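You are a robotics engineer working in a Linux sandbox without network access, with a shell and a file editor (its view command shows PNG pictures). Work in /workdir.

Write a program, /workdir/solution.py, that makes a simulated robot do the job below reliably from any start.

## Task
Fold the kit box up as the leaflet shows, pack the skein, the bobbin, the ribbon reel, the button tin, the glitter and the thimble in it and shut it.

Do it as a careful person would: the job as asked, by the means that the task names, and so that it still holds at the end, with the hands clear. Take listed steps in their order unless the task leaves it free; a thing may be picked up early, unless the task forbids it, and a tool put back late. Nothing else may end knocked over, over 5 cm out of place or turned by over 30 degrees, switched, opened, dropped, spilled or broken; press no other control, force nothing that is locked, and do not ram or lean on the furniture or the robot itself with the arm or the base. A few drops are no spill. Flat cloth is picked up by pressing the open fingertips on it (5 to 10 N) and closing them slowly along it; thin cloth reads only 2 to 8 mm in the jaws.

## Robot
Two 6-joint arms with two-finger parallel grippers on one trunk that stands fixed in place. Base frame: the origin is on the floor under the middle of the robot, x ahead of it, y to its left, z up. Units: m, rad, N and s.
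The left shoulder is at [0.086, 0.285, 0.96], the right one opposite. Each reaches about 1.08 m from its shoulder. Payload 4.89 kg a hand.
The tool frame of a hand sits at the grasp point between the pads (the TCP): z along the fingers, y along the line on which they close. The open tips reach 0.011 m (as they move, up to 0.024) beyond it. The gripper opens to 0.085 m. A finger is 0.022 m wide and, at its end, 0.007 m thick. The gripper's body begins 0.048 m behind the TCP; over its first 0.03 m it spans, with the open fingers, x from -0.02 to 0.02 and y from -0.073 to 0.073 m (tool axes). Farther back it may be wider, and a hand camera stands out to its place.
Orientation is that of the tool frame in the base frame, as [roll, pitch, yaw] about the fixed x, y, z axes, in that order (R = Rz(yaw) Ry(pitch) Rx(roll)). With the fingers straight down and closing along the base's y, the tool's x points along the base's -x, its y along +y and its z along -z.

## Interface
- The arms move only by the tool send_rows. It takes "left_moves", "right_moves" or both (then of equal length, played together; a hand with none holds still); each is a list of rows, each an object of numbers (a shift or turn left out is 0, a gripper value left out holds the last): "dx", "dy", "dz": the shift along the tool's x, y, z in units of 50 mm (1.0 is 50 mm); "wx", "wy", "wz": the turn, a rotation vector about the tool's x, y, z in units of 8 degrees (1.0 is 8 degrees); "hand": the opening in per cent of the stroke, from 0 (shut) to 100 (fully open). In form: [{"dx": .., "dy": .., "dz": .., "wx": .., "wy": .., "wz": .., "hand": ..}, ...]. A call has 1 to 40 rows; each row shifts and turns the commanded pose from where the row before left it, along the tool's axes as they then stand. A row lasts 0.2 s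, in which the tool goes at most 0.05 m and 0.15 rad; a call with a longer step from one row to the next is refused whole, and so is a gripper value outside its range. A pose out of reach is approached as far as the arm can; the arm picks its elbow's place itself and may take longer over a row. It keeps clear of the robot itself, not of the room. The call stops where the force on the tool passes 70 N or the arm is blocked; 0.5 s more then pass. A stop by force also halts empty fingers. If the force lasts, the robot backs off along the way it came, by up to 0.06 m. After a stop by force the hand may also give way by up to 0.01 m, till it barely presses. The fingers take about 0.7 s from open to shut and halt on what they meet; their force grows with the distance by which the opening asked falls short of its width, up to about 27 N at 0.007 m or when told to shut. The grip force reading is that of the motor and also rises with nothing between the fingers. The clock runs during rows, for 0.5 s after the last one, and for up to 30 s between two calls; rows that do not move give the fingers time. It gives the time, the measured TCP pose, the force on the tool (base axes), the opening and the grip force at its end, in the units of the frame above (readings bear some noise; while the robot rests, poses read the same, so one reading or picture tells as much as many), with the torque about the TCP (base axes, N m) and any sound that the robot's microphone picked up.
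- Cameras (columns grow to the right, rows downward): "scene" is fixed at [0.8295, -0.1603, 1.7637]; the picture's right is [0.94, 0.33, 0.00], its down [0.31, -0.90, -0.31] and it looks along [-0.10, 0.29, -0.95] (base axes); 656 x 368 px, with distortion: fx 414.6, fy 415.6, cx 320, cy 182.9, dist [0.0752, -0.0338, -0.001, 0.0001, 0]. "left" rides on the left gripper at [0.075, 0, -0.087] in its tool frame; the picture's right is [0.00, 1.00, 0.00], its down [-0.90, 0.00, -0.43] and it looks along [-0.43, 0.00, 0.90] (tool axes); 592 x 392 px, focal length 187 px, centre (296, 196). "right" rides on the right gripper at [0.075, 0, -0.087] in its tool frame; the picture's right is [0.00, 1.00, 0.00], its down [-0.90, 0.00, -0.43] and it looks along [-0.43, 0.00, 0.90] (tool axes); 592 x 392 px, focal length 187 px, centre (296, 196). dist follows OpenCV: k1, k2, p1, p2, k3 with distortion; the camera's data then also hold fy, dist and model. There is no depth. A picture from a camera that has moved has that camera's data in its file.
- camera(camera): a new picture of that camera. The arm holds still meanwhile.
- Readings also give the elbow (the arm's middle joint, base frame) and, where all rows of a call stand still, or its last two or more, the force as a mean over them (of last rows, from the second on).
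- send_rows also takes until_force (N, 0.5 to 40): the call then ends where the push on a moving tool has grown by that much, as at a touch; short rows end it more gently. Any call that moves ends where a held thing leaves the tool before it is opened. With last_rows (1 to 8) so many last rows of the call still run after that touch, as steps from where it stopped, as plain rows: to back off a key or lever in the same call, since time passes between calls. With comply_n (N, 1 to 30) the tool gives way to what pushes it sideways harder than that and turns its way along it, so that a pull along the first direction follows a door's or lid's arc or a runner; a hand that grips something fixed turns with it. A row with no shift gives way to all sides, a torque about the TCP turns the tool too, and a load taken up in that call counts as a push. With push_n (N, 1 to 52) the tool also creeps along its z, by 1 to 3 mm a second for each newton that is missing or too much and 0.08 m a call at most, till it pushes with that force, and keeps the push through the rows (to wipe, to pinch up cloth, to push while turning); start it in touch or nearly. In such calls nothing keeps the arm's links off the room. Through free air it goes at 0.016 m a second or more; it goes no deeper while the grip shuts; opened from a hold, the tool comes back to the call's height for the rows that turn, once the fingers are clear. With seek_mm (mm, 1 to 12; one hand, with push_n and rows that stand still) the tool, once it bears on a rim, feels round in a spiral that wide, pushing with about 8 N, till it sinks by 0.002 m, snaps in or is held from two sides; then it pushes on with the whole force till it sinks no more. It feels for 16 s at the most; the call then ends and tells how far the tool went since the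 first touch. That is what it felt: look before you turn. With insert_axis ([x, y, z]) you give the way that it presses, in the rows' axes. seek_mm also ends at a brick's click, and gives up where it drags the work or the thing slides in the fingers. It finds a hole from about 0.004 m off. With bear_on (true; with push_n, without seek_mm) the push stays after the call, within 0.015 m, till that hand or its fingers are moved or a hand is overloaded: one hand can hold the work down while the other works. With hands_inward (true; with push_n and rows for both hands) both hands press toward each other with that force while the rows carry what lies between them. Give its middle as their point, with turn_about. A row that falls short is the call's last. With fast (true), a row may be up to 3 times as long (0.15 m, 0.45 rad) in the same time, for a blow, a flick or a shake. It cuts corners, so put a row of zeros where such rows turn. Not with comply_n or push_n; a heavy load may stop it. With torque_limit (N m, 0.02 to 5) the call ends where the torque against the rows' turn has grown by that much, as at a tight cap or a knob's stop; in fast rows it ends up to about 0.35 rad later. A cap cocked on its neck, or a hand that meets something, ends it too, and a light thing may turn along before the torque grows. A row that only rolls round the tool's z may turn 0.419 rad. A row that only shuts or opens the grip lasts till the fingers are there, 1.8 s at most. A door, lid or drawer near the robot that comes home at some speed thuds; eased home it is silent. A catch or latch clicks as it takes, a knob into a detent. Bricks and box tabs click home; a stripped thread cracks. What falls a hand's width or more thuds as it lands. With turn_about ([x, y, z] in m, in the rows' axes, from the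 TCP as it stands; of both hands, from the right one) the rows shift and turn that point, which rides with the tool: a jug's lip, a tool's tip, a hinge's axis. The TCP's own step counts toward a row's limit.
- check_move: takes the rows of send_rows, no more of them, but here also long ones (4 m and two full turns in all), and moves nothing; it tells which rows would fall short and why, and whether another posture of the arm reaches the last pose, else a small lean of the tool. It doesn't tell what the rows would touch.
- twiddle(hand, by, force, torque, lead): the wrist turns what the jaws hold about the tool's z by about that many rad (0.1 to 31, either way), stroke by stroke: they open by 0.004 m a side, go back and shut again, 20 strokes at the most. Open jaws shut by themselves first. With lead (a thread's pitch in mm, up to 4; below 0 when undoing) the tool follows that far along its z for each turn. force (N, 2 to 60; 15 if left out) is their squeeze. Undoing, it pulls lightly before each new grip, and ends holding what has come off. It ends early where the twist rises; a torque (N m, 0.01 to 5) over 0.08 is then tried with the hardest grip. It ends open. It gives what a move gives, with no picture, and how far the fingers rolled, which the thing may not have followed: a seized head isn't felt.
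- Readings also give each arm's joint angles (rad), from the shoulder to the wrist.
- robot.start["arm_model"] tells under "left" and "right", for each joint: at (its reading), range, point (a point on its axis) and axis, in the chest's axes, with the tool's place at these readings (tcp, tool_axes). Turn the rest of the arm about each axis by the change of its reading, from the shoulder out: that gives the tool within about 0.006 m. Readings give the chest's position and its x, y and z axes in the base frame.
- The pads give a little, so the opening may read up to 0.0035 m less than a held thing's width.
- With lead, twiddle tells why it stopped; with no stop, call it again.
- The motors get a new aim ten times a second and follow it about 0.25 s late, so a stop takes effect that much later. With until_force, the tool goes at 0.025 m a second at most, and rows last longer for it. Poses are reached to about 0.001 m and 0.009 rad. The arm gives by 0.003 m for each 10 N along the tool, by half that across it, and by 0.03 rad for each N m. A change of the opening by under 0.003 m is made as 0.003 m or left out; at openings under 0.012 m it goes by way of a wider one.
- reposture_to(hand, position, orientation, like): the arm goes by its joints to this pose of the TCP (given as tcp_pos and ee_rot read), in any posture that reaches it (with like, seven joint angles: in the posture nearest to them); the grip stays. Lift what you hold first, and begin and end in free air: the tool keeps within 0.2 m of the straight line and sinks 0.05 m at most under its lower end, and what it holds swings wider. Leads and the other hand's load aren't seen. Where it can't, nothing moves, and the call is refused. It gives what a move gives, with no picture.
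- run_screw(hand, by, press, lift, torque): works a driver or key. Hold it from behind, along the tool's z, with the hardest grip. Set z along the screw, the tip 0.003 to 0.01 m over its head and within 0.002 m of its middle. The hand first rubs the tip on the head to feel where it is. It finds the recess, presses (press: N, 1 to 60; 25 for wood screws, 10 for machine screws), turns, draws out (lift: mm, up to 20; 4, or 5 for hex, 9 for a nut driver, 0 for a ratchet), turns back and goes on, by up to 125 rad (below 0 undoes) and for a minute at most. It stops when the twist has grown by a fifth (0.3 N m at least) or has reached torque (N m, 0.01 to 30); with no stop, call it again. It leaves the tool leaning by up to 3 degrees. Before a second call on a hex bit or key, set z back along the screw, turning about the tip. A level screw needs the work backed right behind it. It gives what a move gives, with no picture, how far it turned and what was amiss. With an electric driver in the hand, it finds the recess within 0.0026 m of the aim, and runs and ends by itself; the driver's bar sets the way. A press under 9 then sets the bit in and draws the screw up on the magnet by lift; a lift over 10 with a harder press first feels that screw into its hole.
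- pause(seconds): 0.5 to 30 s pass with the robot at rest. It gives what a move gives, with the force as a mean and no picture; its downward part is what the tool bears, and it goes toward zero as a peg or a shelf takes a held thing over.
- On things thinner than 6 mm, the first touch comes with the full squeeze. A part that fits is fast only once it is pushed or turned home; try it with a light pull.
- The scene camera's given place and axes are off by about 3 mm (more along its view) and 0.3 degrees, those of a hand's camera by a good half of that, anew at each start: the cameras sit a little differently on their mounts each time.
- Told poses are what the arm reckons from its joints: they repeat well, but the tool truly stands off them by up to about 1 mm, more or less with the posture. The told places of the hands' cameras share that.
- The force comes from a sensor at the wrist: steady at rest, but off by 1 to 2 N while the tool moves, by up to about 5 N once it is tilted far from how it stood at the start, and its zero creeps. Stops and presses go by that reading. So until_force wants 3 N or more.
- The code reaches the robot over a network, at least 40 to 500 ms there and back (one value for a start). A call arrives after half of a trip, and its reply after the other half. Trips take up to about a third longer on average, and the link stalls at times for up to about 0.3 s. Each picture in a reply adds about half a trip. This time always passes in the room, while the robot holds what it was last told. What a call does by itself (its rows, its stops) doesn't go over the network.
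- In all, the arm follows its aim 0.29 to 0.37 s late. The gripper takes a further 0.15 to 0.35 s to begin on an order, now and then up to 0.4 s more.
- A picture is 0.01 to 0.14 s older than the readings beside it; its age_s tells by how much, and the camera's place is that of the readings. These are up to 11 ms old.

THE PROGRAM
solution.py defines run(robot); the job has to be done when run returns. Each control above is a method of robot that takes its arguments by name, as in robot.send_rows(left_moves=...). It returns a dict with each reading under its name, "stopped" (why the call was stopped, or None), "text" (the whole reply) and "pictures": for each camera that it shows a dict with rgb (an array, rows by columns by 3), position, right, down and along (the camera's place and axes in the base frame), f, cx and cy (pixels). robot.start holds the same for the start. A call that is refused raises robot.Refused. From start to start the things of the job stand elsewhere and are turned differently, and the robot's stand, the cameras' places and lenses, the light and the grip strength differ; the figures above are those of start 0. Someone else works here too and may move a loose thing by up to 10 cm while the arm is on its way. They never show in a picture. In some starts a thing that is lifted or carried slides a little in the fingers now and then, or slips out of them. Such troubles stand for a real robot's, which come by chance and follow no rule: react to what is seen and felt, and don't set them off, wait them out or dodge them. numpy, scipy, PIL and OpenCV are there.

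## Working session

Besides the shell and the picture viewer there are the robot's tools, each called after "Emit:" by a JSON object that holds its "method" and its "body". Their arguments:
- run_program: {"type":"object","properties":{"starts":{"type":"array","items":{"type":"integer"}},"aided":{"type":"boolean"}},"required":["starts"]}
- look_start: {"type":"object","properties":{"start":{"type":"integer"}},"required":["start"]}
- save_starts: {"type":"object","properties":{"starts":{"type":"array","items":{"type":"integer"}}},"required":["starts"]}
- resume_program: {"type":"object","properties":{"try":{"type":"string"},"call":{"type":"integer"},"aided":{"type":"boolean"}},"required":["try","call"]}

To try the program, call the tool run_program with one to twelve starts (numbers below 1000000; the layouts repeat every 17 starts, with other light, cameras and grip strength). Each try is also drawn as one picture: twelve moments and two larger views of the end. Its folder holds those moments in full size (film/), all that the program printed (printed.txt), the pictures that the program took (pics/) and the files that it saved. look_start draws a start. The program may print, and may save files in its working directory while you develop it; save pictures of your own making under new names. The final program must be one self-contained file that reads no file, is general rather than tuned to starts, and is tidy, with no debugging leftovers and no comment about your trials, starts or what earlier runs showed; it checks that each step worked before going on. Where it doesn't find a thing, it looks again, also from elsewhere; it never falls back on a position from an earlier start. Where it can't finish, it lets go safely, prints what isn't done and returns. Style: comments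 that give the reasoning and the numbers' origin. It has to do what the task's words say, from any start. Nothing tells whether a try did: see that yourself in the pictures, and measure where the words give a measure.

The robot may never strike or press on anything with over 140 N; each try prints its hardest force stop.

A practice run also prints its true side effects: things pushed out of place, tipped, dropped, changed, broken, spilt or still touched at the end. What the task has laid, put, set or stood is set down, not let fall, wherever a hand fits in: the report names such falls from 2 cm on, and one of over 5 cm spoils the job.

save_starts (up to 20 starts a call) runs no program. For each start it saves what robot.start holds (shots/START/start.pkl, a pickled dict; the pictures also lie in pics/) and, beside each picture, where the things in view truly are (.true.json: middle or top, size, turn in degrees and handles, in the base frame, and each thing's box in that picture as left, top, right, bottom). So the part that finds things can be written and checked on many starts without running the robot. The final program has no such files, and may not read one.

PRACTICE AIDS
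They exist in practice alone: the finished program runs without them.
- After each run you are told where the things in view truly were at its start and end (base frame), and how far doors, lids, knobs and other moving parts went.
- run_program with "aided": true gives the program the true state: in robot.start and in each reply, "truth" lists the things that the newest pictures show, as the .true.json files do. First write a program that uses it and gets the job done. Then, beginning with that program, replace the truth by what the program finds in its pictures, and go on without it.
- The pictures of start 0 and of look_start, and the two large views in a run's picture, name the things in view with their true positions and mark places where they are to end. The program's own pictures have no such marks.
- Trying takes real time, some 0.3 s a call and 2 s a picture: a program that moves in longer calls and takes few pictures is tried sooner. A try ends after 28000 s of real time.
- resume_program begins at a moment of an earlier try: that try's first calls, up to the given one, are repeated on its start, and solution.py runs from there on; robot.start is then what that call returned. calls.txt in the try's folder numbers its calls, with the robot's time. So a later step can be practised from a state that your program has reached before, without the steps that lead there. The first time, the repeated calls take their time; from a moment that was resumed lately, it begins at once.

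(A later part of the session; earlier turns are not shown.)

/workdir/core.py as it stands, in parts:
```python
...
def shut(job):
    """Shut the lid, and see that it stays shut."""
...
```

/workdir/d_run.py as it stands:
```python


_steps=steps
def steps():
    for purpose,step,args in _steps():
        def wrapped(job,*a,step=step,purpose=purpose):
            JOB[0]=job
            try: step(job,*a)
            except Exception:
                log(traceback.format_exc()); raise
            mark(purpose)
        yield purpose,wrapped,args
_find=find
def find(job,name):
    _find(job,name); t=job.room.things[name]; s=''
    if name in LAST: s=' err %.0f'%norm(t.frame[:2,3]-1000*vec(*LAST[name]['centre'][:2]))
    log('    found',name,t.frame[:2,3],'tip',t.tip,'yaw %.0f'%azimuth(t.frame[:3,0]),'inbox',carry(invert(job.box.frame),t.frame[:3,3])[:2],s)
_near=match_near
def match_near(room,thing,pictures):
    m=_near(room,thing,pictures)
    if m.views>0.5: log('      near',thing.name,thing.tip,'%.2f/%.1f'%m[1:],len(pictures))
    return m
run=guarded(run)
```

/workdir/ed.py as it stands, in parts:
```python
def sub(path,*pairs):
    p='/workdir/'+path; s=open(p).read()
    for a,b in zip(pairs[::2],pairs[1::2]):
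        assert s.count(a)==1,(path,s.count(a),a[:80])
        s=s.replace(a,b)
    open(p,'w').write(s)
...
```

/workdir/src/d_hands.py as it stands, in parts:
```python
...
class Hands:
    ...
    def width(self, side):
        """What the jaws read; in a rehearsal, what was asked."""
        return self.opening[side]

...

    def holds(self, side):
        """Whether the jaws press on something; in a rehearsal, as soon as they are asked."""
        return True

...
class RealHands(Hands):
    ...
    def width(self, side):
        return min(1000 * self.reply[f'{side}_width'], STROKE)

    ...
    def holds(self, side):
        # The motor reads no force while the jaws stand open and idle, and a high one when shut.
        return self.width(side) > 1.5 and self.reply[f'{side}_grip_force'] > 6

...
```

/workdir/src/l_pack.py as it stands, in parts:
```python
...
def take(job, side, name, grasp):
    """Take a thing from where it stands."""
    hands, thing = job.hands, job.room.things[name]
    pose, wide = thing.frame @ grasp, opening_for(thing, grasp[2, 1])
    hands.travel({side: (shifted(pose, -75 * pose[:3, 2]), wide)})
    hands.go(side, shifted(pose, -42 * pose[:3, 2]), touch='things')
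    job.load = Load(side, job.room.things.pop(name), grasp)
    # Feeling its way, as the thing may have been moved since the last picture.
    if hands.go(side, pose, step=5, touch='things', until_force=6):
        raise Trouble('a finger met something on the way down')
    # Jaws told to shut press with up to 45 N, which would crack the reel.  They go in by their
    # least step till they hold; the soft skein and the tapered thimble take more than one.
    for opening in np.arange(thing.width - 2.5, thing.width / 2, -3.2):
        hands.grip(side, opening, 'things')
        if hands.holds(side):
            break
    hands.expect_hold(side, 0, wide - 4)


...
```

Emit:
{"method": "resume_program", "body": {"try": "058_start10", "call": 253, "aided": true}}

```text
start 10: the program ran to its end; ended at 803 s after 156 calls; force stops 0; side effects: none; picture: runs/059_start10/film.png
truly, at the start (base frame, m): kit box middle [0.677, -0.132, 0.741], turned 79.0 degrees; skein middle [0.633, -0.366, 0.756], turned -123.0 degrees; kit box inside top [0.676, -0.132, 0.743], turned 79.0 degrees; bobbin middle [0.836, -0.344, 0.753], turned 66.0 degrees; ribbon reel middle [0.896, -0.304, 0.749], turned -27.0 degrees; button tin middle [0.89, -0.545, 0.75], turned -62.0 degrees; glitter middle [0.951, -0.265, 0.752], turned 12.0 degrees; thimble middle [1.037, -0.368, 0.751], turned 68.0 degrees; kit box right back ear middle [0.591, 0.005, 0.741], turned to 0.0 degrees (shut 90.0, open 0.0); kit box right lid wing middle [0.48, 0.016, 0.741], turned to 0.0 degrees (shut 90.0, open 0.0); kit box back wall middle [0.567, -0.11, 0.741], turned to -0.0 degrees (shut 90.0, open 0.0); kit box lid middle [0.462, -0.089, 0.741], turned to 0.0 degrees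 (shut 90.0, open 0.0); kit box right side middle [0.7, -0.017, 0.741], turned to 0.0 degrees (shut 90.0, open 0.0); kit box left back ear middle [0.545, -0.225, 0.741], turned to 0.0 degrees (shut 90.0, open 0.0); kit box left side middle [0.654, -0.247, 0.741], turned to 0.0 degrees (shut 90.0, open 0.0); kit box left lid wing middle [0.438, -0.193, 0.741], turned to 0.0 degrees (shut 90.0, open 0.0)
truly, at the end (base frame, m): kit box inside top [0.647, -0.004, 0.743], turned 59.0 degrees; kit box wall top middle [0.72, -0.048, 0.792], turned to 92.1 degrees (shut 90.0, open 0.0); kit box lid middle [0.643, -0.002, 0.793], turned to 92.3 degrees (shut 90.0, open 0.0); kit box lid flap middle [0.713, -0.044, 0.772], turned to 87.4 degrees (shut 90.0, open 0.0); kit box inner wall middle [0.717, -0.046, 0.767], turned to 87.1 degrees (shut 90.0, open 0.0); kit box front wall middle [0.723, -0.05, 0.767], turned to 89.4 degrees (shut 90.0, open 0.0); kit box right lid wing middle [0.69, 0.071, 0.773], turned to 91.5 degrees (shut 90.0, open 0.0); kit box right side middle [0.696, 0.073, 0.767], turned to 89.5 degrees (shut 90.0, open 0.0); kit box left lid wing middle [0.601, -0.078, 0.773], turned to 90.0 degrees (shut 90.0, open 0.0); kit box left side middle [0.602, -0.084, 0.767], turned to 90.2 degrees (shut 90.0, open 0.0); kit box back wall middle [0.574, 0.04, 0.767], turned to 87.7 degrees (shut 90.0, open 0.0); leaflet middle [1.032, -0.046, 0.873], turned -39.0 degrees
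truly, parts that move: kit box right back ear turns from 90 (shut) to 0 (open) degrees: 0 at the start, -74.3 to 160.7 on the way, 90.8 at the end; kit box right lid wing turns from 90 (shut) to 0 (open) degrees: 0 at the start, 0 to 157.8 on the way, 91.5 at the end; kit box back wall turns from 90 (shut) to 0 (open) degrees: -0 at the start, -0.1 to 90.5 on the way, 87.7 at the end; kit box lid turns from 90 (shut) to 0 (open) degrees: 0 at the start, -0.5 to 92.3 on the way, 92.3 at the end; kit box right side turns from 90 (shut) to 0 (open) degrees: 0 at the start, 0 to 159.7 on the way, 89.5 at the end; kit box left back ear turns from 90 (shut) to 0 (open) degrees: 0 at the start, -73.2 to 161 on the way, 91 at the end; kit box left side turns from 90 (shut) to 0 (open) degrees: 0 at the start, 0 to 159.3 on the way, 90.2 at the end; kit box left lid wing turns from 90 (shut) to 0 (open) degrees: 0 at the start, 0 to 156.4 on the way, 90 at the end
```

```bash
cd /workdir && grep -n " g[0-9]\|PRINT\|=====\|heard" runs/059_start10/log.txt | cut -c1-170
```

```text
16:259 t532 R[ -14.3 -236.1    4.5] F[-1. -0.  1.] w32.0 g1  
17:260 t534 R[ -14.3 -236.1    4.7] F[-0.  0.  1.] w29.2 g2  
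18:261 t535 R[ -14.3 -236.1    4.9] F[-0. -0.  1.] w26.4 g6  
19:262 t536 R[ -14.3 -236.1    5.1] F[-0.  1.  1.] w24.4 g8  
24:265 t542 R[-4.  33.7 27.5] F[-0.  1.  0.] w24.4 g8  
28:267 t543 R[-3.9 33.6 27.6] F[-0.  0.  0.] w24.4 g8  
29:268 t545 R[-4.  33.5  8. ] F[-1.  0.  1.] w24.4 g8 STOP stopped in row 5 (right hand): the force on the tool changed by as much as  
39:===== pack skein call 274
49:280 t564 R[ 182.3 -177.8    7. ] F[0. 0. 1.] w27.6 g16  
54:283 t569 R[46.1 37.4 70.8] F[ 0. -1.  0.] w27.6 g17  
58:285 t570 R[46.4 36.9 71. ] F[ 0. -1.  0.] w27.6 g17  
59:286 t572 R[46.2 37.4 55. ] F[ 0. -0.  0.] w27.6 g16  
60:287 t575 R[46.5 37.6  9.8] F[ 0. -0.  1.] w27.6 g16 STOP stopped in row 10 (right hand): the force on the tool changed by as much as 
68:===== pack bobbin call 291
78:297 t590 R[ 233.  -130.3   -0.8] F[0. 0. 0.] w45.2 g6  
83:300 t595 R[ -5.8 -52.   63.5] F[ 0. -0. -0.] w45.2 g6  
87:302 t596 R[ -4.9 -52.4  63.3] F[ 0. -0. -0.] w45.2 g6  
88:303 t598 R[ -5.5 -52.   48.1] F[ 0.  0. -1.] w45.2 g7  
89:304 t601 R[ -5.8 -52.5   2.1] F[0. 0. 0.] w45.2 g7 STOP stopped in row 10 (right hand): the force on the tool changed by as much as 
97:===== pack ribbon reel call 308
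107:314 t617 R[ 269.5 -369.2    1.3] F[ 1. -0.  0.] w41.6 g18  
112:317 t625 R[ 44.8 -30.1  71.4] F[ 1. -1. -1.] w41.6 g17  
116:319 t626 R[ 45.3 -30.2  71.4] F[ 0. -0.  0.] w41.6 g17  
117:320 t627 R[ 45.5 -30.1  49.7] F[ 1. -0.  0.] w41.6 g17  
118:321 t630 R[ 45.8 -30.    4.2] F[1. 0. 0.] w41.6 g18 STOP stopped in row 10 (right hand): the force on the tool changed by as much as 
126:===== pack button tin call 325
138:333 t648 R[278.3 -84.4   5. ] F[-1.  0.  0.] w31.6 g18  
143:336 t654 R[-48.4  -8.4  55.8] F[ 0. -0.  0.] w31.6 g18  
147:338 t656 R[-48.2  -8.9  55.4] F[ 0. -0.  0.] w31.6 g18  
148:339 t659 R[-48.   -9.    8.2] F[0. 0. 1.] w31.6 g18 STOP stopped in row 11 (right hand): the force on the tool changed by as much as 
156:===== pack glitter call 343
167:350 t686 R[ 381.1 -167.8    7.7] F[-0.  0.  0.] w17.6 g17  
172:353 t695 R[-54.   42.   58.6] F[ 1.  1. -0.] w17.6 g17  
176:355 t696 R[-53.5  42.1  58.5] F[ 1.  1. -1.] w17.6 g17  
177:356 t699 R[-54.1  42.3  10.6] F[1. 1. 1.] w17.6 g17 STOP stopped in row 11 (right hand): the force on the tool changed by as much as 
185:===== pack thimble call 360
205:370 t723 R[44.5 91.  25.3] F[-0. -0.  1.] w2.8 g40  
206:371 t726 R[ -1.6 197.1  25.4] F[ 0. -1.  1.] w2.8 g40  
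247:392 t768 l[-94.1 -26.7  30.1] F[-3. -1. -1.] w70.8 R[ 52.8 -25.8  64.5] F[1. 0. 1.] w44.0 g2 STOP stopped in row 7 (right hand): the held thing left the tool; the com
248:393 t769 R[ 53.3 -25.1  64.1] F[ 0. -1.  1.] w44.0 g2  
```

```bash
cd /workdir && cat > e.py <<'EOF'
from ed import *
sub('src/d_hands.py','''    def holds(self, side):
        """Whether the jaws press on something; in a rehearsal, as soon as they are asked."""''','''    def holds(self, side, force=4):
        """Whether the jaws press on something with this force; in a rehearsal they do."""''',
'''    def holds(self, side):
        # The motor reads no force while the jaws stand open and idle, and a high one when shut.
        return self.width(side) > 1.5 and self.reply[f'{side}_grip_force'] > 6''','''    def holds(self, side, force=4):
        # Empty jaws read up to 2 N while they stand open, but the full force when they are shut.
        return self.width(side) > 1.5 and self.reply[f'{side}_grip_force'] > force''')
sub('src/l_pack.py',"""least step till they hold; the soft skein and the tapered thimble take more than one.
    for opening in np.arange(thing.width - 2.5, thing.width / 2, -3.2):""","""least step, which adds 20 N at most, till they hold firmly; the soft skein takes several.
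    for opening in np.arange(thing.width - 2.5, 0.3 * thing.width, -3.2):""","if hands.holds(side):\n            break","if hands.holds(side, 10):\n            break")
EOF
python e.py; python build.py d_log.py d_run.py; awk 'length>100{print FILENAME":"FNR": "length}' src/*.py
```

```text
src/d_hands.py:167: 101
src/d_hands.py:194: 101
src/d_hands.py:302: 101
src/d_hands.py:343: 102
src/e_see.py:36: 102
src/e_see.py:152: 106
src/e_see.py:153: 111
src/e_see.py:157: 107
src/e_see.py:159: 106
src/e_see.py:187: 109
src/e_see.py:297: 101
src/e_see.py:305: 101
src/e_see.py:347: 102
src/f_room.py:42: 101
src/g_things.py:25: 102
src/g_things.py:27: 101
src/g_things.py:74: 113
src/g_things.py:76: 109
src/g_things.py:114: 103
src/g_things.py:148: 101
src/g_things.py:154: 110
src/h_plan.py:46: 104
src/h_plan.py:53: 103
src/h_plan.py:92: 101
src/h_plan.py:109: 102
src/h_plan.py:111: 101
src/i_look.py:73: 101
src/i_look.py:86: 109
src/i_look.py:146: 101
src/j_fold.py:217: 101
src/k_steps.py:14: 104
src/k_steps.py:145: 102
src/k_steps.py:163: 104
src/l_pack.py:111: 104
src/l_pack.py:126: 104
src/l_shut.py:24: 106
src/l_shut.py:39: 106
src/l_shut.py:51: 107
src/l_shut.py:64: 105
src/m_job.py:12: 106
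src/m_job.py:166: 101
src/m_job.py:207: 101
```

```bash
cd /workdir && cat src/e_see.py src/f_room.py; sed -n 70,180p src/g_things.py
```

```text
# ---------------------------------------------------------------------------------------------
# Pictures
# ---------------------------------------------------------------------------------------------

class Picture:
    """One picture, without lens distortion and colour cast, and what the arms hide of it."""

    def __init__(self, shot, camera, arms, mounts):
        self.camera, self.mounts = camera, mounts
        self.focal = vec(shot['f'], shot.get('fy', shot['f']))
        self.centre = vec(shot['cx'], shot['cy']) - 0.5     # pixels are counted at their middles
        axes = np.column_stack([shot['right'], shot['down'], shot['along']])
        self.told = frame(1000 * vec(*shot['position']), Rotation.from_matrix(axes).as_matrix())
        rgb = np.asarray(shot['rgb'], np.float32)
        clear = np.ones(rgb.shape[:2], np.float32)
        if shot.get('dist') is not None:
            lens = np.array([[self.focal[0], 0, self.centre[0]], [0, self.focal[1], self.centre[1]],
                             [0, 0, 1]])
            rgb, clear = (cv2.undistort(image, lens, vec(*shot['dist'])) for image in (rgb, clear))
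        self.clear = ((clear > 0.99) & ~self.hidden_by(arms, clear.shape)).astype(np.float32)
        # Table, walls and leaflet are all nearly white, and fill most of the bright part.
        pixels = rgb[::4, ::4].reshape(-1, 3)
        pale = pixels[(pixels.min(1) > 0.6 * pixels.max(1)) & (pixels.max(1) < 250)]
        pale = pale[pale.sum(1) >= np.median(pale.sum(1))] if len(pale) > 50 else np.ones((1, 3))
        white = np.median(pale, axis=0)
        self.rgb = (rgb * white.mean() / white).astype(np.float32)
        # The card's red: above 0.4 in light and shade alike, and under 0.2 for all around it.
        red, green, _ = cv2.split(cv2.GaussianBlur(self.rgb, (0, 0), 0.6))
        self.excess = red - green
        self.redness = self.excess / (red + green + 20)

    @property
    def pose(self):
        """The camera's pose, corrected by what is known of how it sits on its mount."""
        mount = self.mounts[self.camera]
        return self.told @ frame(mount[:3], Rotation.from_rotvec(mount[3:], degrees=True).as_matrix())

    def hidden_by(self, arms, shape):
        columns, rows = np.meshgrid(np.arange(1.5, shape[1], 4), np.arange(1.5, shape[0], 4))
        rays = self.rays(np.stack([columns, rows], -1)).astype(np.float32)
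        hidden = np.zeros(rows.shape, np.float32)
        for spheres in arms:
            for centre, radius in zip(spheres[0] - self.pose[:3, 3], RADII):
                if norm(centre) > radius + 15:      # nearer ones are the camera's own housing
                    hidden[rays @ centre > math.sqrt(centre @ centre - radius ** 2)] = 1
        return cv2.resize(hidden, shape[::-1]) > 0.1

    def rays(self, pixels):
        flat = (pixels - self.centre) / self.focal
        rays = np.concatenate([flat, np.ones_like(flat[..., :1])], -1) @ self.pose[:3, :3].T
        return rays / norm(rays)[..., None]

    def project(self, points):
        """Pixels of points; those behind the camera land far outside the picture."""
        local = carry(invert(self.pose), points)
        pixels = local[..., :2] / np.maximum(local[..., 2:], 1) * self.focal + self.centre
        return np.where(local[..., 2:] > 1, pixels.clip(-9999, 9999), -9999)

    def on_level(self, pixels, height):
        """The points at a height that these pixels show."""
        rays, eye = self.rays(pixels), self.pose[:3, 3]
        return eye + rays * ((height - eye[2]) / np.minimum(rays[..., 2], -1e-3))[..., None]


def sample(image, pixels):
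    """Values of an image at (rows, columns, 2) pixels; zero outside it."""
    return cv2.remap(image, pixels.astype(np.float32), None, cv2.INTER_LINEAR)


def grid(pose, xs, ys):
    """Points (rows along y, columns along x) in the x-y plane of a pose."""
    x, y = np.meshgrid(xs, ys)
    return carry(pose, np.stack([x, y, 0 * x], -1))


# ---------------------------------------------------------------------------------------------
# Finding the box
# ---------------------------------------------------------------------------------------------

def edge_points(outline):
    """Points 4 apart on an outline, away from its corners, the outward normal at each, and whether
    the card is cut there rather than creased."""
    points, normals = [], []
    sense = np.sign(cv2.contourArea(outline.astype(np.float32), oriented=True))
    for a, b in zip(outline, np.roll(outline, -1, axis=0)):
        length = norm(b - a)
        if length > 12:
            along = (b - a) / length
            for distance in span(4, length - 4, 4):
                points.append(a + distance * along)
                normals.append(sense * vec(along[1], -along[0]))
    points, normals = np.array(points), np.array(normals)
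    return points, normals, panel_at(points + normals) == 0


def panel_map():
    """The flat blank at 2 pixels a mm, each panel filled with its number (from 1)."""
    image = np.zeros((600, 1100), np.uint8)
    for number, (_, _, _, outline) in enumerate(PANELS.values(), 1):
        corners = np.round(16 * (2 * (outline - MAP_CORNER) - 0.5)).astype(np.int32)
        cv2.fillPoly(image, [corners], number, shift=4)
    return image


def panel_at(points):
    cell = (2 * (points - MAP_CORNER)).clip(0, (1099, 599)).astype(int)
    return PANEL_MAP[cell[..., 1], cell[..., 0]]


MAP_CORNER = vec(-350, -150)
PANEL_MAP = panel_map()
EDGES = {name: edge_points(panel[3]) for name, panel in PANELS.items()}
POSE = ('x', 'y', 'z', 'yaw')


def lineage(name):
    return [name] + lineage(PANELS[name][0]) if name else []


def cast(frames, eye, rays):
    """What rays from `eye` meet of the box: the number of the panel whose face they meet (0 for
    none, -1 for a cut edge of the card), and how far away."""
    met, depth = np.zeros(len(rays), int), np.full(len(rays), np.inf)
    for number, pose in enumerate(frames.values(), 1):
        start, along = carry(invert(pose), eye), rays @ pose[:3, :3]
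        heights = vec(CARD, CARD / 2, 0) if start[2] > CARD / 2 else vec(0, CARD / 2, CARD)
        far = (heights[:, None] - start[2]) / np.where(along[:, 2] == 0, 1e-9, along[:, 2])
        inside = (panel_at(start[:2] + far[..., None] * along[:, :2]) == number) & (far > 0)
        far = np.where(inside, far, np.inf).min(0)
        nearer = far < depth
        met[nearer], depth[nearer] = np.where(inside[0], number, -1)[nearer], far[nearer]
    return met, depth


def visible_edges(box, picture, names):
    """The points on these panels' edges that a picture should show: their panels, places, pixels
    and outward normals in the picture, and which are lines.  Against the table an edge is a step
    from red to not red; against card, a cut edge is a brown line and a crease does not show."""
    frames, eye = box.panel_frames(), picture.pose[:3, 3]
    order, labels, places = list(PANELS), [], []
    for name in names:
        points, normals, cut = EDGES[name]
        face = CARD if carry(invert(frames[name]), eye)[2] > CARD / 2 else 0
        trio = np.stack([points, points + normals, points + normals[:, ::-1] * (1, -1)])
        for part, height in ((trio, face), (trio[:, cut], CARD / 2)):
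            places.append(carry(frames[name], np.insert(part, 2, height, axis=2)))
            labels += [(order.index(name) + 1, height != face)] * part.shape[1]
    (numbers, lines), places = np.array(labels).T, np.hstack(places)
    pixels, outward, along = picture.project(places)
    normals = (along - pixels)[:, ::-1] * (1, -1)
    # A normal is a pixel long; close by it is 1.1 mm long, as the model is no better than that.
    length = np.maximum(1, 1.1 * picture.focal[0] / carry(invert(picture.pose), places[0])[:, 2].clip(40))
    normals *= (np.copysign(length, dot(normals, outward - pixels)) / np.maximum(norm(normals), 1e-9))[:, None]
    offsets = np.where(lines[:, None], (-4, -0.4, 0.4, 4), (-3, -1, 0.7, 5))
    probes = pixels[:, None] + offsets[..., None] * normals[:, None]
    keep = sample(picture.clear, probes).min(1) > 0.9
    met, depth = (a.reshape(-1, 4).T for a in cast(frames, eye, picture.rays(probes[keep]).reshape(-1, 3)))
    step = (met[:2] == numbers[keep]).all(0) & (met[2] <= 0) & (met[3] == 0)
    line = (met[[0, 3]] > 0).all(0) & (met[1:3] < 0).all(0) & (depth[1] > norm(places[0, keep] - eye) - 8)
    keep[keep] = np.where(lines[keep], line, step)
    return numbers[keep], places[0, keep], pixels[keep], normals[keep], lines[keep]


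def edge_misses(picture, pixels, normals, lines, search):
    """How far along each normal the nearest such step or line lies; NaN if not within `search`
    pixels.  A step is placed by red minus green, which blur does not shift."""
    if not len(pixels):
        return np.zeros(0)
    offsets = np.arange(-search - 4, search + 4.1, 0.5)
    probes = pixels[:, None] + offsets[:, None] * normals[:, None]
    excess, redness, clear = (sample(image, probes)
                              for image in (picture.excess, picture.redness, picture.clear))

    def at(values, offset):
        return values[:, 8 + round(2 * offset):values.shape[1] - 8 + round(2 * offset)]

    def strength(shift):
        fall = sum(at(excess, shift - by) - at(excess, shift + by) for by in (0.5, 1))
        dip = sum(at(redness, shift + by) - at(redness, shift + by / 6) for by in (-3, 3))
        return np.where(lines[:, None], dip, fall)

    before, peak, after = map(strength, (-0.5, 0, 0.5))
    inside = np.maximum(at(redness, -2.5), at(redness, -2))
    outside = np.minimum(at(redness, 1), at(redness, 2.5))
    step = (inside > 0.25) & (outside < 0.7 * inside) & (peak > 0.3 * at(excess, -2))
    line = at(redness, 0) < np.minimum(at(redness, -4), at(redness, 4)) - 0.04
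    found = (peak >= before) & (peak > after) & np.where(lines[:, None], line, step) & (at(clear, 2.5) > 0.5)
    misses = offsets[8:-8] + 0.25 * (after - before) / np.maximum(2 * peak - before - after, 1e-6)
    nearest, rows = np.where(found, np.abs(misses), np.inf).argmin(1), np.arange(len(pixels))
    return np.where(found[rows, nearest], misses[rows, nearest], np.nan)


def edge_tally(box, pictures, names):
    """How many edge points of these panels the pictures bear out, and how many they should."""
    misses = np.concatenate([edge_misses(picture, *visible_edges(box, picture, names)[2:], 2)
                             for picture in pictures])
    return np.nansum(np.exp(-(misses / 1.5) ** 2)), len(misses)


def fit_box(box, pictures, doubt, names=PANELS, searches=(8, 4, 2, 2), mounts=None):
    """Move and bend a copy of `box` till the edges of the named panels lie on those seen.

    `doubt` holds the standard error of each part of the pose and each angle that may change;
    `mounts`, that of a camera's six mount errors if they are to be found as well.  Returns the
    box and the standard errors that are left.
    """
    box, keys = copy.deepcopy(box), list(doubt)
    cameras = sorted({picture.camera for picture in pictures}) if mounts is not None else []
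    prior = 1 / np.concatenate([list(doubt.values()), *[mounts] * len(cameras)]) ** 2
    total, radian = np.zeros(len(prior)), math.radians(1)
    for search in searches:
        frames, slopes, misses = box.panel_frames(), [], []
        for picture in pictures:
            numbers, places, pixels, normals, lines = visible_edges(box, picture, names)
            miss = edge_misses(picture, pixels, normals, lines, search)
            # `pull` is the change of the miss for a shift of the point, first in the camera's axes.
            local = carry(invert(picture.pose), places)
            pull = normals / dot(normals, normals)[:, None] * picture.focal / local[:, 2:]
            pull = np.column_stack([pull, -dot(pull, local[:, :2]) / local[:, 2]])
            by_mount = -np.hstack([pull, radian * np.cross(local, pull)])
            pull = pull @ picture.pose[:3, :3].T
            slope = dict(zip(POSE, [*pull.T, radian * np.cross(places - box.origin, pull)[:, 2]]))
            for name in set(keys) & set(PANELS):
                _, crease, out, _ = PANELS[name]
                axis = frames[name][:3, :3] @ vec(out[1], -out[0], 0)
                moves = np.array([False] + [name in lineage(other) for other in PANELS])[numbers]
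                lever = places - carry(frames[name], crease)
                slope[name] = moves * radian * (np.cross(lever, pull) @ axis)
            slopes.append(np.column_stack([slope[key] for key in keys] + [
                by_mount * (camera == picture.camera) for camera in cameras]))
            misses.append(miss)
        slopes, misses = np.vstack(slopes), np.concatenate(misses)
        slopes, misses = slopes[np.isfinite(misses)], misses[np.isfinite(misses)]
        # Least squares that lets go of wrong matches step by step.  Neighbouring points err
        # alike, so each one counts as if it were good to 1.5 pixels only.
        change = np.zeros(len(prior))
        for width in np.geomspace(search, 0.7, 8):
            weights = (1 + ((misses - slopes @ change) / width) ** 2) ** -2 / 1.5 ** 2
            information = slopes.T * weights @ slopes + np.diag(prior)
            change = np.linalg.solve(information, slopes.T @ (weights * misses) - prior * total)
        total += change
        for key, amount in zip(keys, change):
            if key in PANELS:
                box.angle[key] += amount
            elif key == 'yaw':
                box.yaw += amount
            else:
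                box.origin[POSE.index(key)] += amount
        for camera, amount in zip(cameras, change[len(keys):].reshape(-1, 6)):
            pictures[0].mounts[camera] += amount
    return box, dict(zip(keys, np.sqrt(np.diag(np.linalg.inv(information)))))


def red_map(pictures, points):
    """Seen from above: 1 where these points show red, -1 where they do not, 0 where unseen."""
    votes = seen = 0
    for picture in pictures:
        pixels = picture.project(points)
        clear = sample(picture.clear, pixels)
        votes = votes + clear * np.clip((sample(picture.redness, pixels) - 0.25) / 0.1, -1, 1)
        seen = seen + clear
    return (votes / np.maximum(seen, 1)).astype(np.float32)


def search_box(box, pictures, yaws, middle, far):
    """The box where its outline from above best covers red and is ringed by not red, among these
    yaws and within `far` of `middle`."""
    cell, half = 4, 95      # the blank reaches 355 from the floor's middle, and the ring 20 more
    offsets = np.arange(-far // cell - half, far // cell + half + 1) * cell
    seen = red_map(pictures, grid(frame(vec(*middle[:2], box.origin[2])), offsets, offsets))
    best = (-np.inf, None)
    for yaw in yaws:
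        trial = box.bent({})
        trial.origin, trial.yaw = vec(0, 0, 0), yaw
        shape = np.zeros((2 * half + 1,) * 2, np.float32)
        for corners in trial.corners().values():
            cv2.fillPoly(shape, [np.round(8 * (corners[:, :2] / cell + half)).astype(np.int32)], 1,
                         shift=3)
        scores = cv2.matchTemplate(seen, 2 * shape - cv2.dilate(shape, np.ones((11, 11))),
                                   cv2.TM_CCORR)
        _, score, _, (column, row) = cv2.minMaxLoc(scores)
        if score > best[0]:
            trial.origin = vec(*middle[:2] + offsets[[column + half, row + half]], box.origin[2])
            best = score, trial
    return best[1]


def swing_lid(box, pictures):
    """The box whose outline best covers the red in these pictures, with its lid swung anywhere
    from open to shut.  A shut lid has hardly any edges of its own to be found by."""
    reds = [cv2.resize(picture.clear * np.clip((picture.redness - 0.25) / 0.1, -1, 1), None,
                       fx=0.5, fy=0.5, interpolation=cv2.INTER_AREA) for picture in pictures]

    def trial(x, y, yaw, wall, both):
        wall = np.clip(wall, 20, 92)
        lid = np.clip(both - wall, 0, min(100, 181 - wall))
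        angles = {'back wall': wall, 'lid': lid, 'flap': np.interp(wall + lid, (155, 170), (70, 88))}
        return Box(box.origin + (x, y, 0), box.yaw + yaw).bent({**box.angle, **angles})

    def cover(values):
        total, panels = 0, trial(*values).corners().values()
        for picture, red in zip(pictures, reds):
            shape = np.zeros(red.shape, np.uint8)
            for corners in panels:
                cv2.fillPoly(shape, [np.round(4 * picture.project(corners) - 2).astype(np.int32)], 1,
                             shift=3)
            total += cv2.mean(red, shape)[0] * cv2.countNonZero(shape)
        return total

    def climb(values):
        ways = np.vstack([np.diag(way * vec(2, 2, 0.7, 2, 1)) for way in (1, -1)])
        for size in (8, 4, 2, 1):
            while cover(better := max(values + size * ways, key=cover)) > cover(values):
                values = better
        return values

    # From shut, ajar, sprung back and wide open.
    starts = [vec(0, 0, 0, wall, both) for wall, both in ((88, 180), (85, 150), (50, 98), (32, 33))]
    return trial(*max(map(climb, starts), key=cover))


def locate(box, pictures, changed=()):
    """Fit a box that may have slid a little, and whose `changed` panels may stand at any angle.
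    Returns it, and whether the pictures bear it out well enough to work by."""
    riders = {key: [] for key in (None, *changed)}
    for name in PANELS:
        riders[next((key for key in lineage(name) if key in changed), None)].append(name)
    pose = dict(x=10, y=10, yaw=4)
    box = fit_box(box, pictures, pose, riders[None], (10, 5, 3))[0]
    for name in changed:
        def merit(trial):
            borne, expected = edge_tally(trial, pictures, riders[name])
            return borne - 0.3 * expected - abs(trial.angle[name] - box.angle[name]) / 100

        angles = span(-60 if 'ear' in name else 0, 93 if 'wall' in name else 135, 3)
        # The front wall's three creases are mostly bent alike, and spring back alike.
        for alike in [riders[name], ['inner wall'], [name]] if name == 'front wall' else [[name]]:
            box = max((box.bent(dict.fromkeys(alike, angle)) for angle in angles), key=merit)
            if box.angle[name] > 80:
                break
    fast = LOCKED if box.angle['inner wall'] > 80 and 'front wall' not in changed else ()
    doubt = {name: 6 if name in changed else 2.5 for name in PANELS
             if name in changed or box.angle[name] and name not in fast}
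    box, left = fit_box(box, pictures, {**pose, **doubt}, searches=(3, 2, 2))
    tallies = [edge_tally(box, pictures, names) for names in [PANELS, *map(riders.get, changed)]]
    sure = (all(borne > max(0.45 * expected, 5) for borne, expected in tallies)
            and max(left['x'], left['y'], 3 * left['yaw'], *(left[name] / 3 for name in changed)) < 1)
    return box, sure


# ---------------------------------------------------------------------------------------------
# Finding the table and the leaflet
# ---------------------------------------------------------------------------------------------

def best_place(score, middle, yaw, far, wide):
    """The level frame that scores best within `far` of `middle` and `wide` of `yaw`, on ever finer
    grids.  score(origins, axes, step) rates many origins for one turn."""
    step = 18
    while step > 1:
        offsets = span(-far, far, step)
        origins = grid(frame(middle), offsets, offsets).reshape(-1, 3)
        best = -np.inf
        for angle in yaw + span(-wide, wide, step / 4):
            scores = score(origins, turn(UP, angle), step)
            if scores.max() > best:
                best, found = scores.max(), (origins[scores.argmax()], angle)
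        (middle, yaw), far, wide, step = found, 2 * step, step / 2, step / 2
    return level(middle, yaw), best


def mean_seen(pictures, values):
    """For each row, the mean over its points of what the pictures that show them give.
    values(picture) returns them, and how clear the view of each is."""
    pairs = [values(picture) for picture in pictures]
    total = sum(value * clear for value, clear in pairs)
    return (total / np.maximum(sum(clear for _, clear in pairs), 1)).mean(1)


def find_table(pictures, box):
    """The table's near right corner, from the fall in brightness over its near and right edge.
    The blank lies roughly along the table with its lid toward the robot."""
    edge = np.array([(x, 0, 0, 0, 1, 0) for x in span(20, 700, 40)]
                    + [(0, y, 0, 1, 0, 0) for y in span(20, 660, 40)])
    # The brightest channel makes the red card as bright as the table.
    light = {picture: np.log(picture.rgb.max(2) + 15) for picture in pictures}

    def score(origins, axes, step):
        def fall(picture):
            inner, outer = (picture.project(origins[:, None] + (edge[:, :3] + way * edge[:, 3:])
                                            @ axes.T) for way in vec(1, -1) * max(step, 4))
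            value = sample(light[picture], inner) - sample(light[picture], outer)
            return value.clip(-0.6, 0.6), sample(picture.clear, inner) * sample(picture.clear, outer)
        return mean_seen(pictures, fall)

    return best_place(score, carry(box.frame, (-400, -200, 0)), box.yaw, 330, 45)[0]


# The middles of the leaflet's eleven drawings, and bare paper between and around them: x along the
# foot from its middle, y up the board.
DRAWINGS = [(-153, 219), (-53, 225), (49, 224), (148, 224), (-152, 140), (-51, 141), (50, 140),
            (152, 137), (-152, 51), (-25, 51), (128, 46)]
BARE_PAPER = [(-103, 200), (-2, 200), (99, 200), (-205, 180), (205, 180), (-100, 100), (0, 100),
              (100, 100), (-92, 20), (62, 50), (195, 50), (-205, 90), (0, 280), (-150, 275)]


def find_leaflet(pictures, box):
    """The leaflet's frame, from the pattern of its red drawings; None if that is not seen."""
    points = np.insert(np.array(DRAWINGS + BARE_PAPER, float), 2, 0, axis=1)
    points = points @ turn((1, 0, 0), 90 - LEAFLET_LEAN).T
    sign = np.repeat([1, -1], [len(DRAWINGS), len(BARE_PAPER)])
    ink = {}
    for picture in pictures:
        # Blurred by about 14 on the board, a drawing is reddest at its middle.
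        blur = 14 * picture.focal[0] / max(norm(picture.pose[:3, 3] - box.origin), 350)
        red = np.clip((picture.redness - 0.06) / 0.08, 0, 1) * picture.clear
        ink[picture] = (2 * cv2.GaussianBlur(red, (0, 0), blur)
                        / np.maximum(cv2.GaussianBlur(picture.clear, (0, 0), blur), 0.1) - 1)

    def score(origins, axes, step):
        def match(picture):
            pixels = picture.project(origins[:, None] + points @ axes.T)
            return sign * sample(ink[picture], pixels), sample(picture.clear, pixels)
        return mean_seen(pictures, match)

    leaflet, match = best_place(score, box.origin, 0, 560, 180)
    return leaflet if match > 0.55 else None


        # of those on one face the outer ones.
        image = np.full((3 * size, 3 * size, 4), GROUND, np.float32)
        corners = np.round(16 * (3 * flat + 1.5 * size - 0.5)).astype(np.int32)
        bands = [[max(i - 1, 0), i] for i in range(len(paints))]
        bands.sort(key=lambda band: (-abs(heights[band] - eye @ axes[:, 2]).min(), -max(radii[i] for i in band)))
        for band in bands:
            cv2.fillConvexPoly(image, cv2.convexHull(corners[band].reshape(-1, 2)), paints[band[1]], shift=4)
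        return cv2.resize(image, (size, size), interpolation=cv2.INTER_AREA)


# Brightness counts for 0.3 only against colour, as the arms' shadows change it.
TONE = np.float32(np.eye(3) - 0.7 / 3)


def likeness(thing, picture, box, shifts):
    """How well a picture shows a thing if it is shifted along x (columns) and y (rows), and how
    much that counts.

    The thing's drawing, in any light and on a ground of any colour, is fitted to the picture.  The
    likeness is the share that this explains of what bare ground would leave unexplained.
    """
    eye, middle, cell = picture.pose[:3, 3], thing.middle(), shifts[1] - shifts[0]
    pixel = norm(eye - middle) / picture.focal[0]
    # Views that are coarser than 3.5 a pixel or flatter than 30 degrees tell too little.
    if pixel > 3.5 or eye[2] - middle[2] < max(0.5 * norm(eye - middle), 60):
        return 0, 0
    paints = thing.drawn(eye, cell)
    half = len(paints) // 2
    offsets = shifts[0] + cell * np.arange(-half, len(shifts) + half)
    points = grid(frame(middle), offsets, offsets)
    pixels = picture.project(points)
    clear = sample(picture.clear, pixels) > 0.9
    if clear.any() and norm(middle - box.origin) < 450:
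        rays = points[1::3, 1::3] - eye
        depths = cast(box.panel_frames(), eye, rays.reshape(-1, 3))[1].reshape(rays.shape[:2])
        clear &= cv2.resize(np.float32(depths > 1), clear.shape) > 0.9
    if not clear.any():
        return 0, 0
    view = sample(picture.rgb, pixels)
    view[~clear] = np.median(view[clear], axis=0)
    view = cv2.GaussianBlur(view @ TONE, (0, 0), 1 / cell)
    # The thing and 5 of ground round it are compared.
    window = cell * cv2.distanceTransform(np.uint8(paints[..., 3] > 0.9), cv2.DIST_L2, 3) <= 5
    paints = cv2.GaussianBlur(paints, (0, 0), math.hypot(1, 0.8 * pixel) / cell)[window].T
    patches, seen = (np.lib.stride_tricks.sliding_window_view(image, window.shape, (0, 1))[..., window]
                     for image in (view, clear))
    patches = patches.reshape(len(shifts) ** 2, -1)
    energy = dot(patches, patches)

    def unexplained(ground, *own):
        parts = [*np.eye(3)[..., None] * ground, *np.argwhere(window).T - half, *own]
        basis, scales = np.linalg.qr(np.reshape(np.broadcast_arrays(*parts), (len(parts), -1)).T)
        fit = patches @ np.float32(basis * np.sign(scales.diagonal()))
        fit[:, 5:] = fit[:, 5:].clip(0)     # light is never negative
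        return energy - dot(fit, fit)

    bare = unexplained(1)
    # Glare and overexposure make the paints paler.
    left = np.minimum(*(unexplained(paints[3], TONE @ (paints[:3] + glare * (1 - paints[3])))
                        for glare in (0, 100)))
    share = (bare - left) / (bare + 1.5 * patches.shape[1])     # 1.5 is the square of the grain
    return (share.clip(0).reshape(len(shifts), -1),
            np.interp(seen.mean(-1), (0.65, 0.9), (0, 1)) * min(1, (1.7 / pixel) ** 2))


# A thing, its mean likeness there, and how many good views of that place the mean is worth.
Match = collections.namedtuple('Match', 'thing likeness views')


def best_match(room, guesses, pictures, shifts):
    """The best Match among guesses at one thing, each shifted over a grid."""
    solids = room.fixed_solids() + [thing.solid() for name, thing in room.things.items()
                                    if name != guesses[0].name]
    best = Match(guesses[0], -1, 0)
    for guess in guesses:
        points = grid(frame(guess.middle()), shifts, shifts)
        on_table = carry(invert(room.table), points)[..., :2]
        free = ((np.abs(on_table - TABLE_SIZE / 2) < TABLE_SIZE / 2 + 15).all(-1)
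                & np.all([solid.distance(points) > guess.width / 2 - 6 for solid in solids], axis=0))
        pairs = [likeness(guess, picture, room.box, shifts) for picture in pictures if free.any()]
        views = free * sum(weight for _, weight in pairs)
        means = free * sum(share * weight for share, weight in pairs) / np.maximum(views, 1)
        if means.max() > best.likeness:
            at = np.unravel_index(means.argmax(), means.shape)
            best = Match(guess.moved(shifted(guess.frame, points[at] - guess.middle())), means[at], views[at])
    return best


def match_near(room, thing, pictures):
    """The best Match within 8 of where a thing is taken to be."""
    turns = span(-15, 15, 3) if thing.tip == 90 else [0]
    return best_match(room, [thing.moved(thing.frame @ level(0 * UP, angle)) for angle in turns],
                      pictures, span(-8, 8, 1))


def match_far(room, name, pictures, middle, far, tips=(0, 90, 180)):
    """The best Match within `far` of `middle`.  A thing is drawn anew for each square of 100, as it
    is seen from another angle there."""
    offsets = np.arange(50 - far, far, 100)
    spots, matches = grid(frame(vec(*middle[:2], room.top)), offsets, offsets).reshape(-1, 3), []
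    for tip in [90] if name == 'skein' else tips:
        turns = [0] if tip != 90 else range(0, 180, 20) if name == 'skein' else range(0, 360, 30)
        guesses = [Thing(name, level(spot, angle), tip) for spot in spots for angle in turns]
        rough = best_match(room, guesses, pictures, span(-50, 50, 3.2))
        matches.append(match_near(room, rough.thing, pictures))
    # A thing is taken to be tipped only if that fits clearly better.
    return max(matches, key=lambda match: match.likeness + 0.1 * (match.thing.tip == 0))
```

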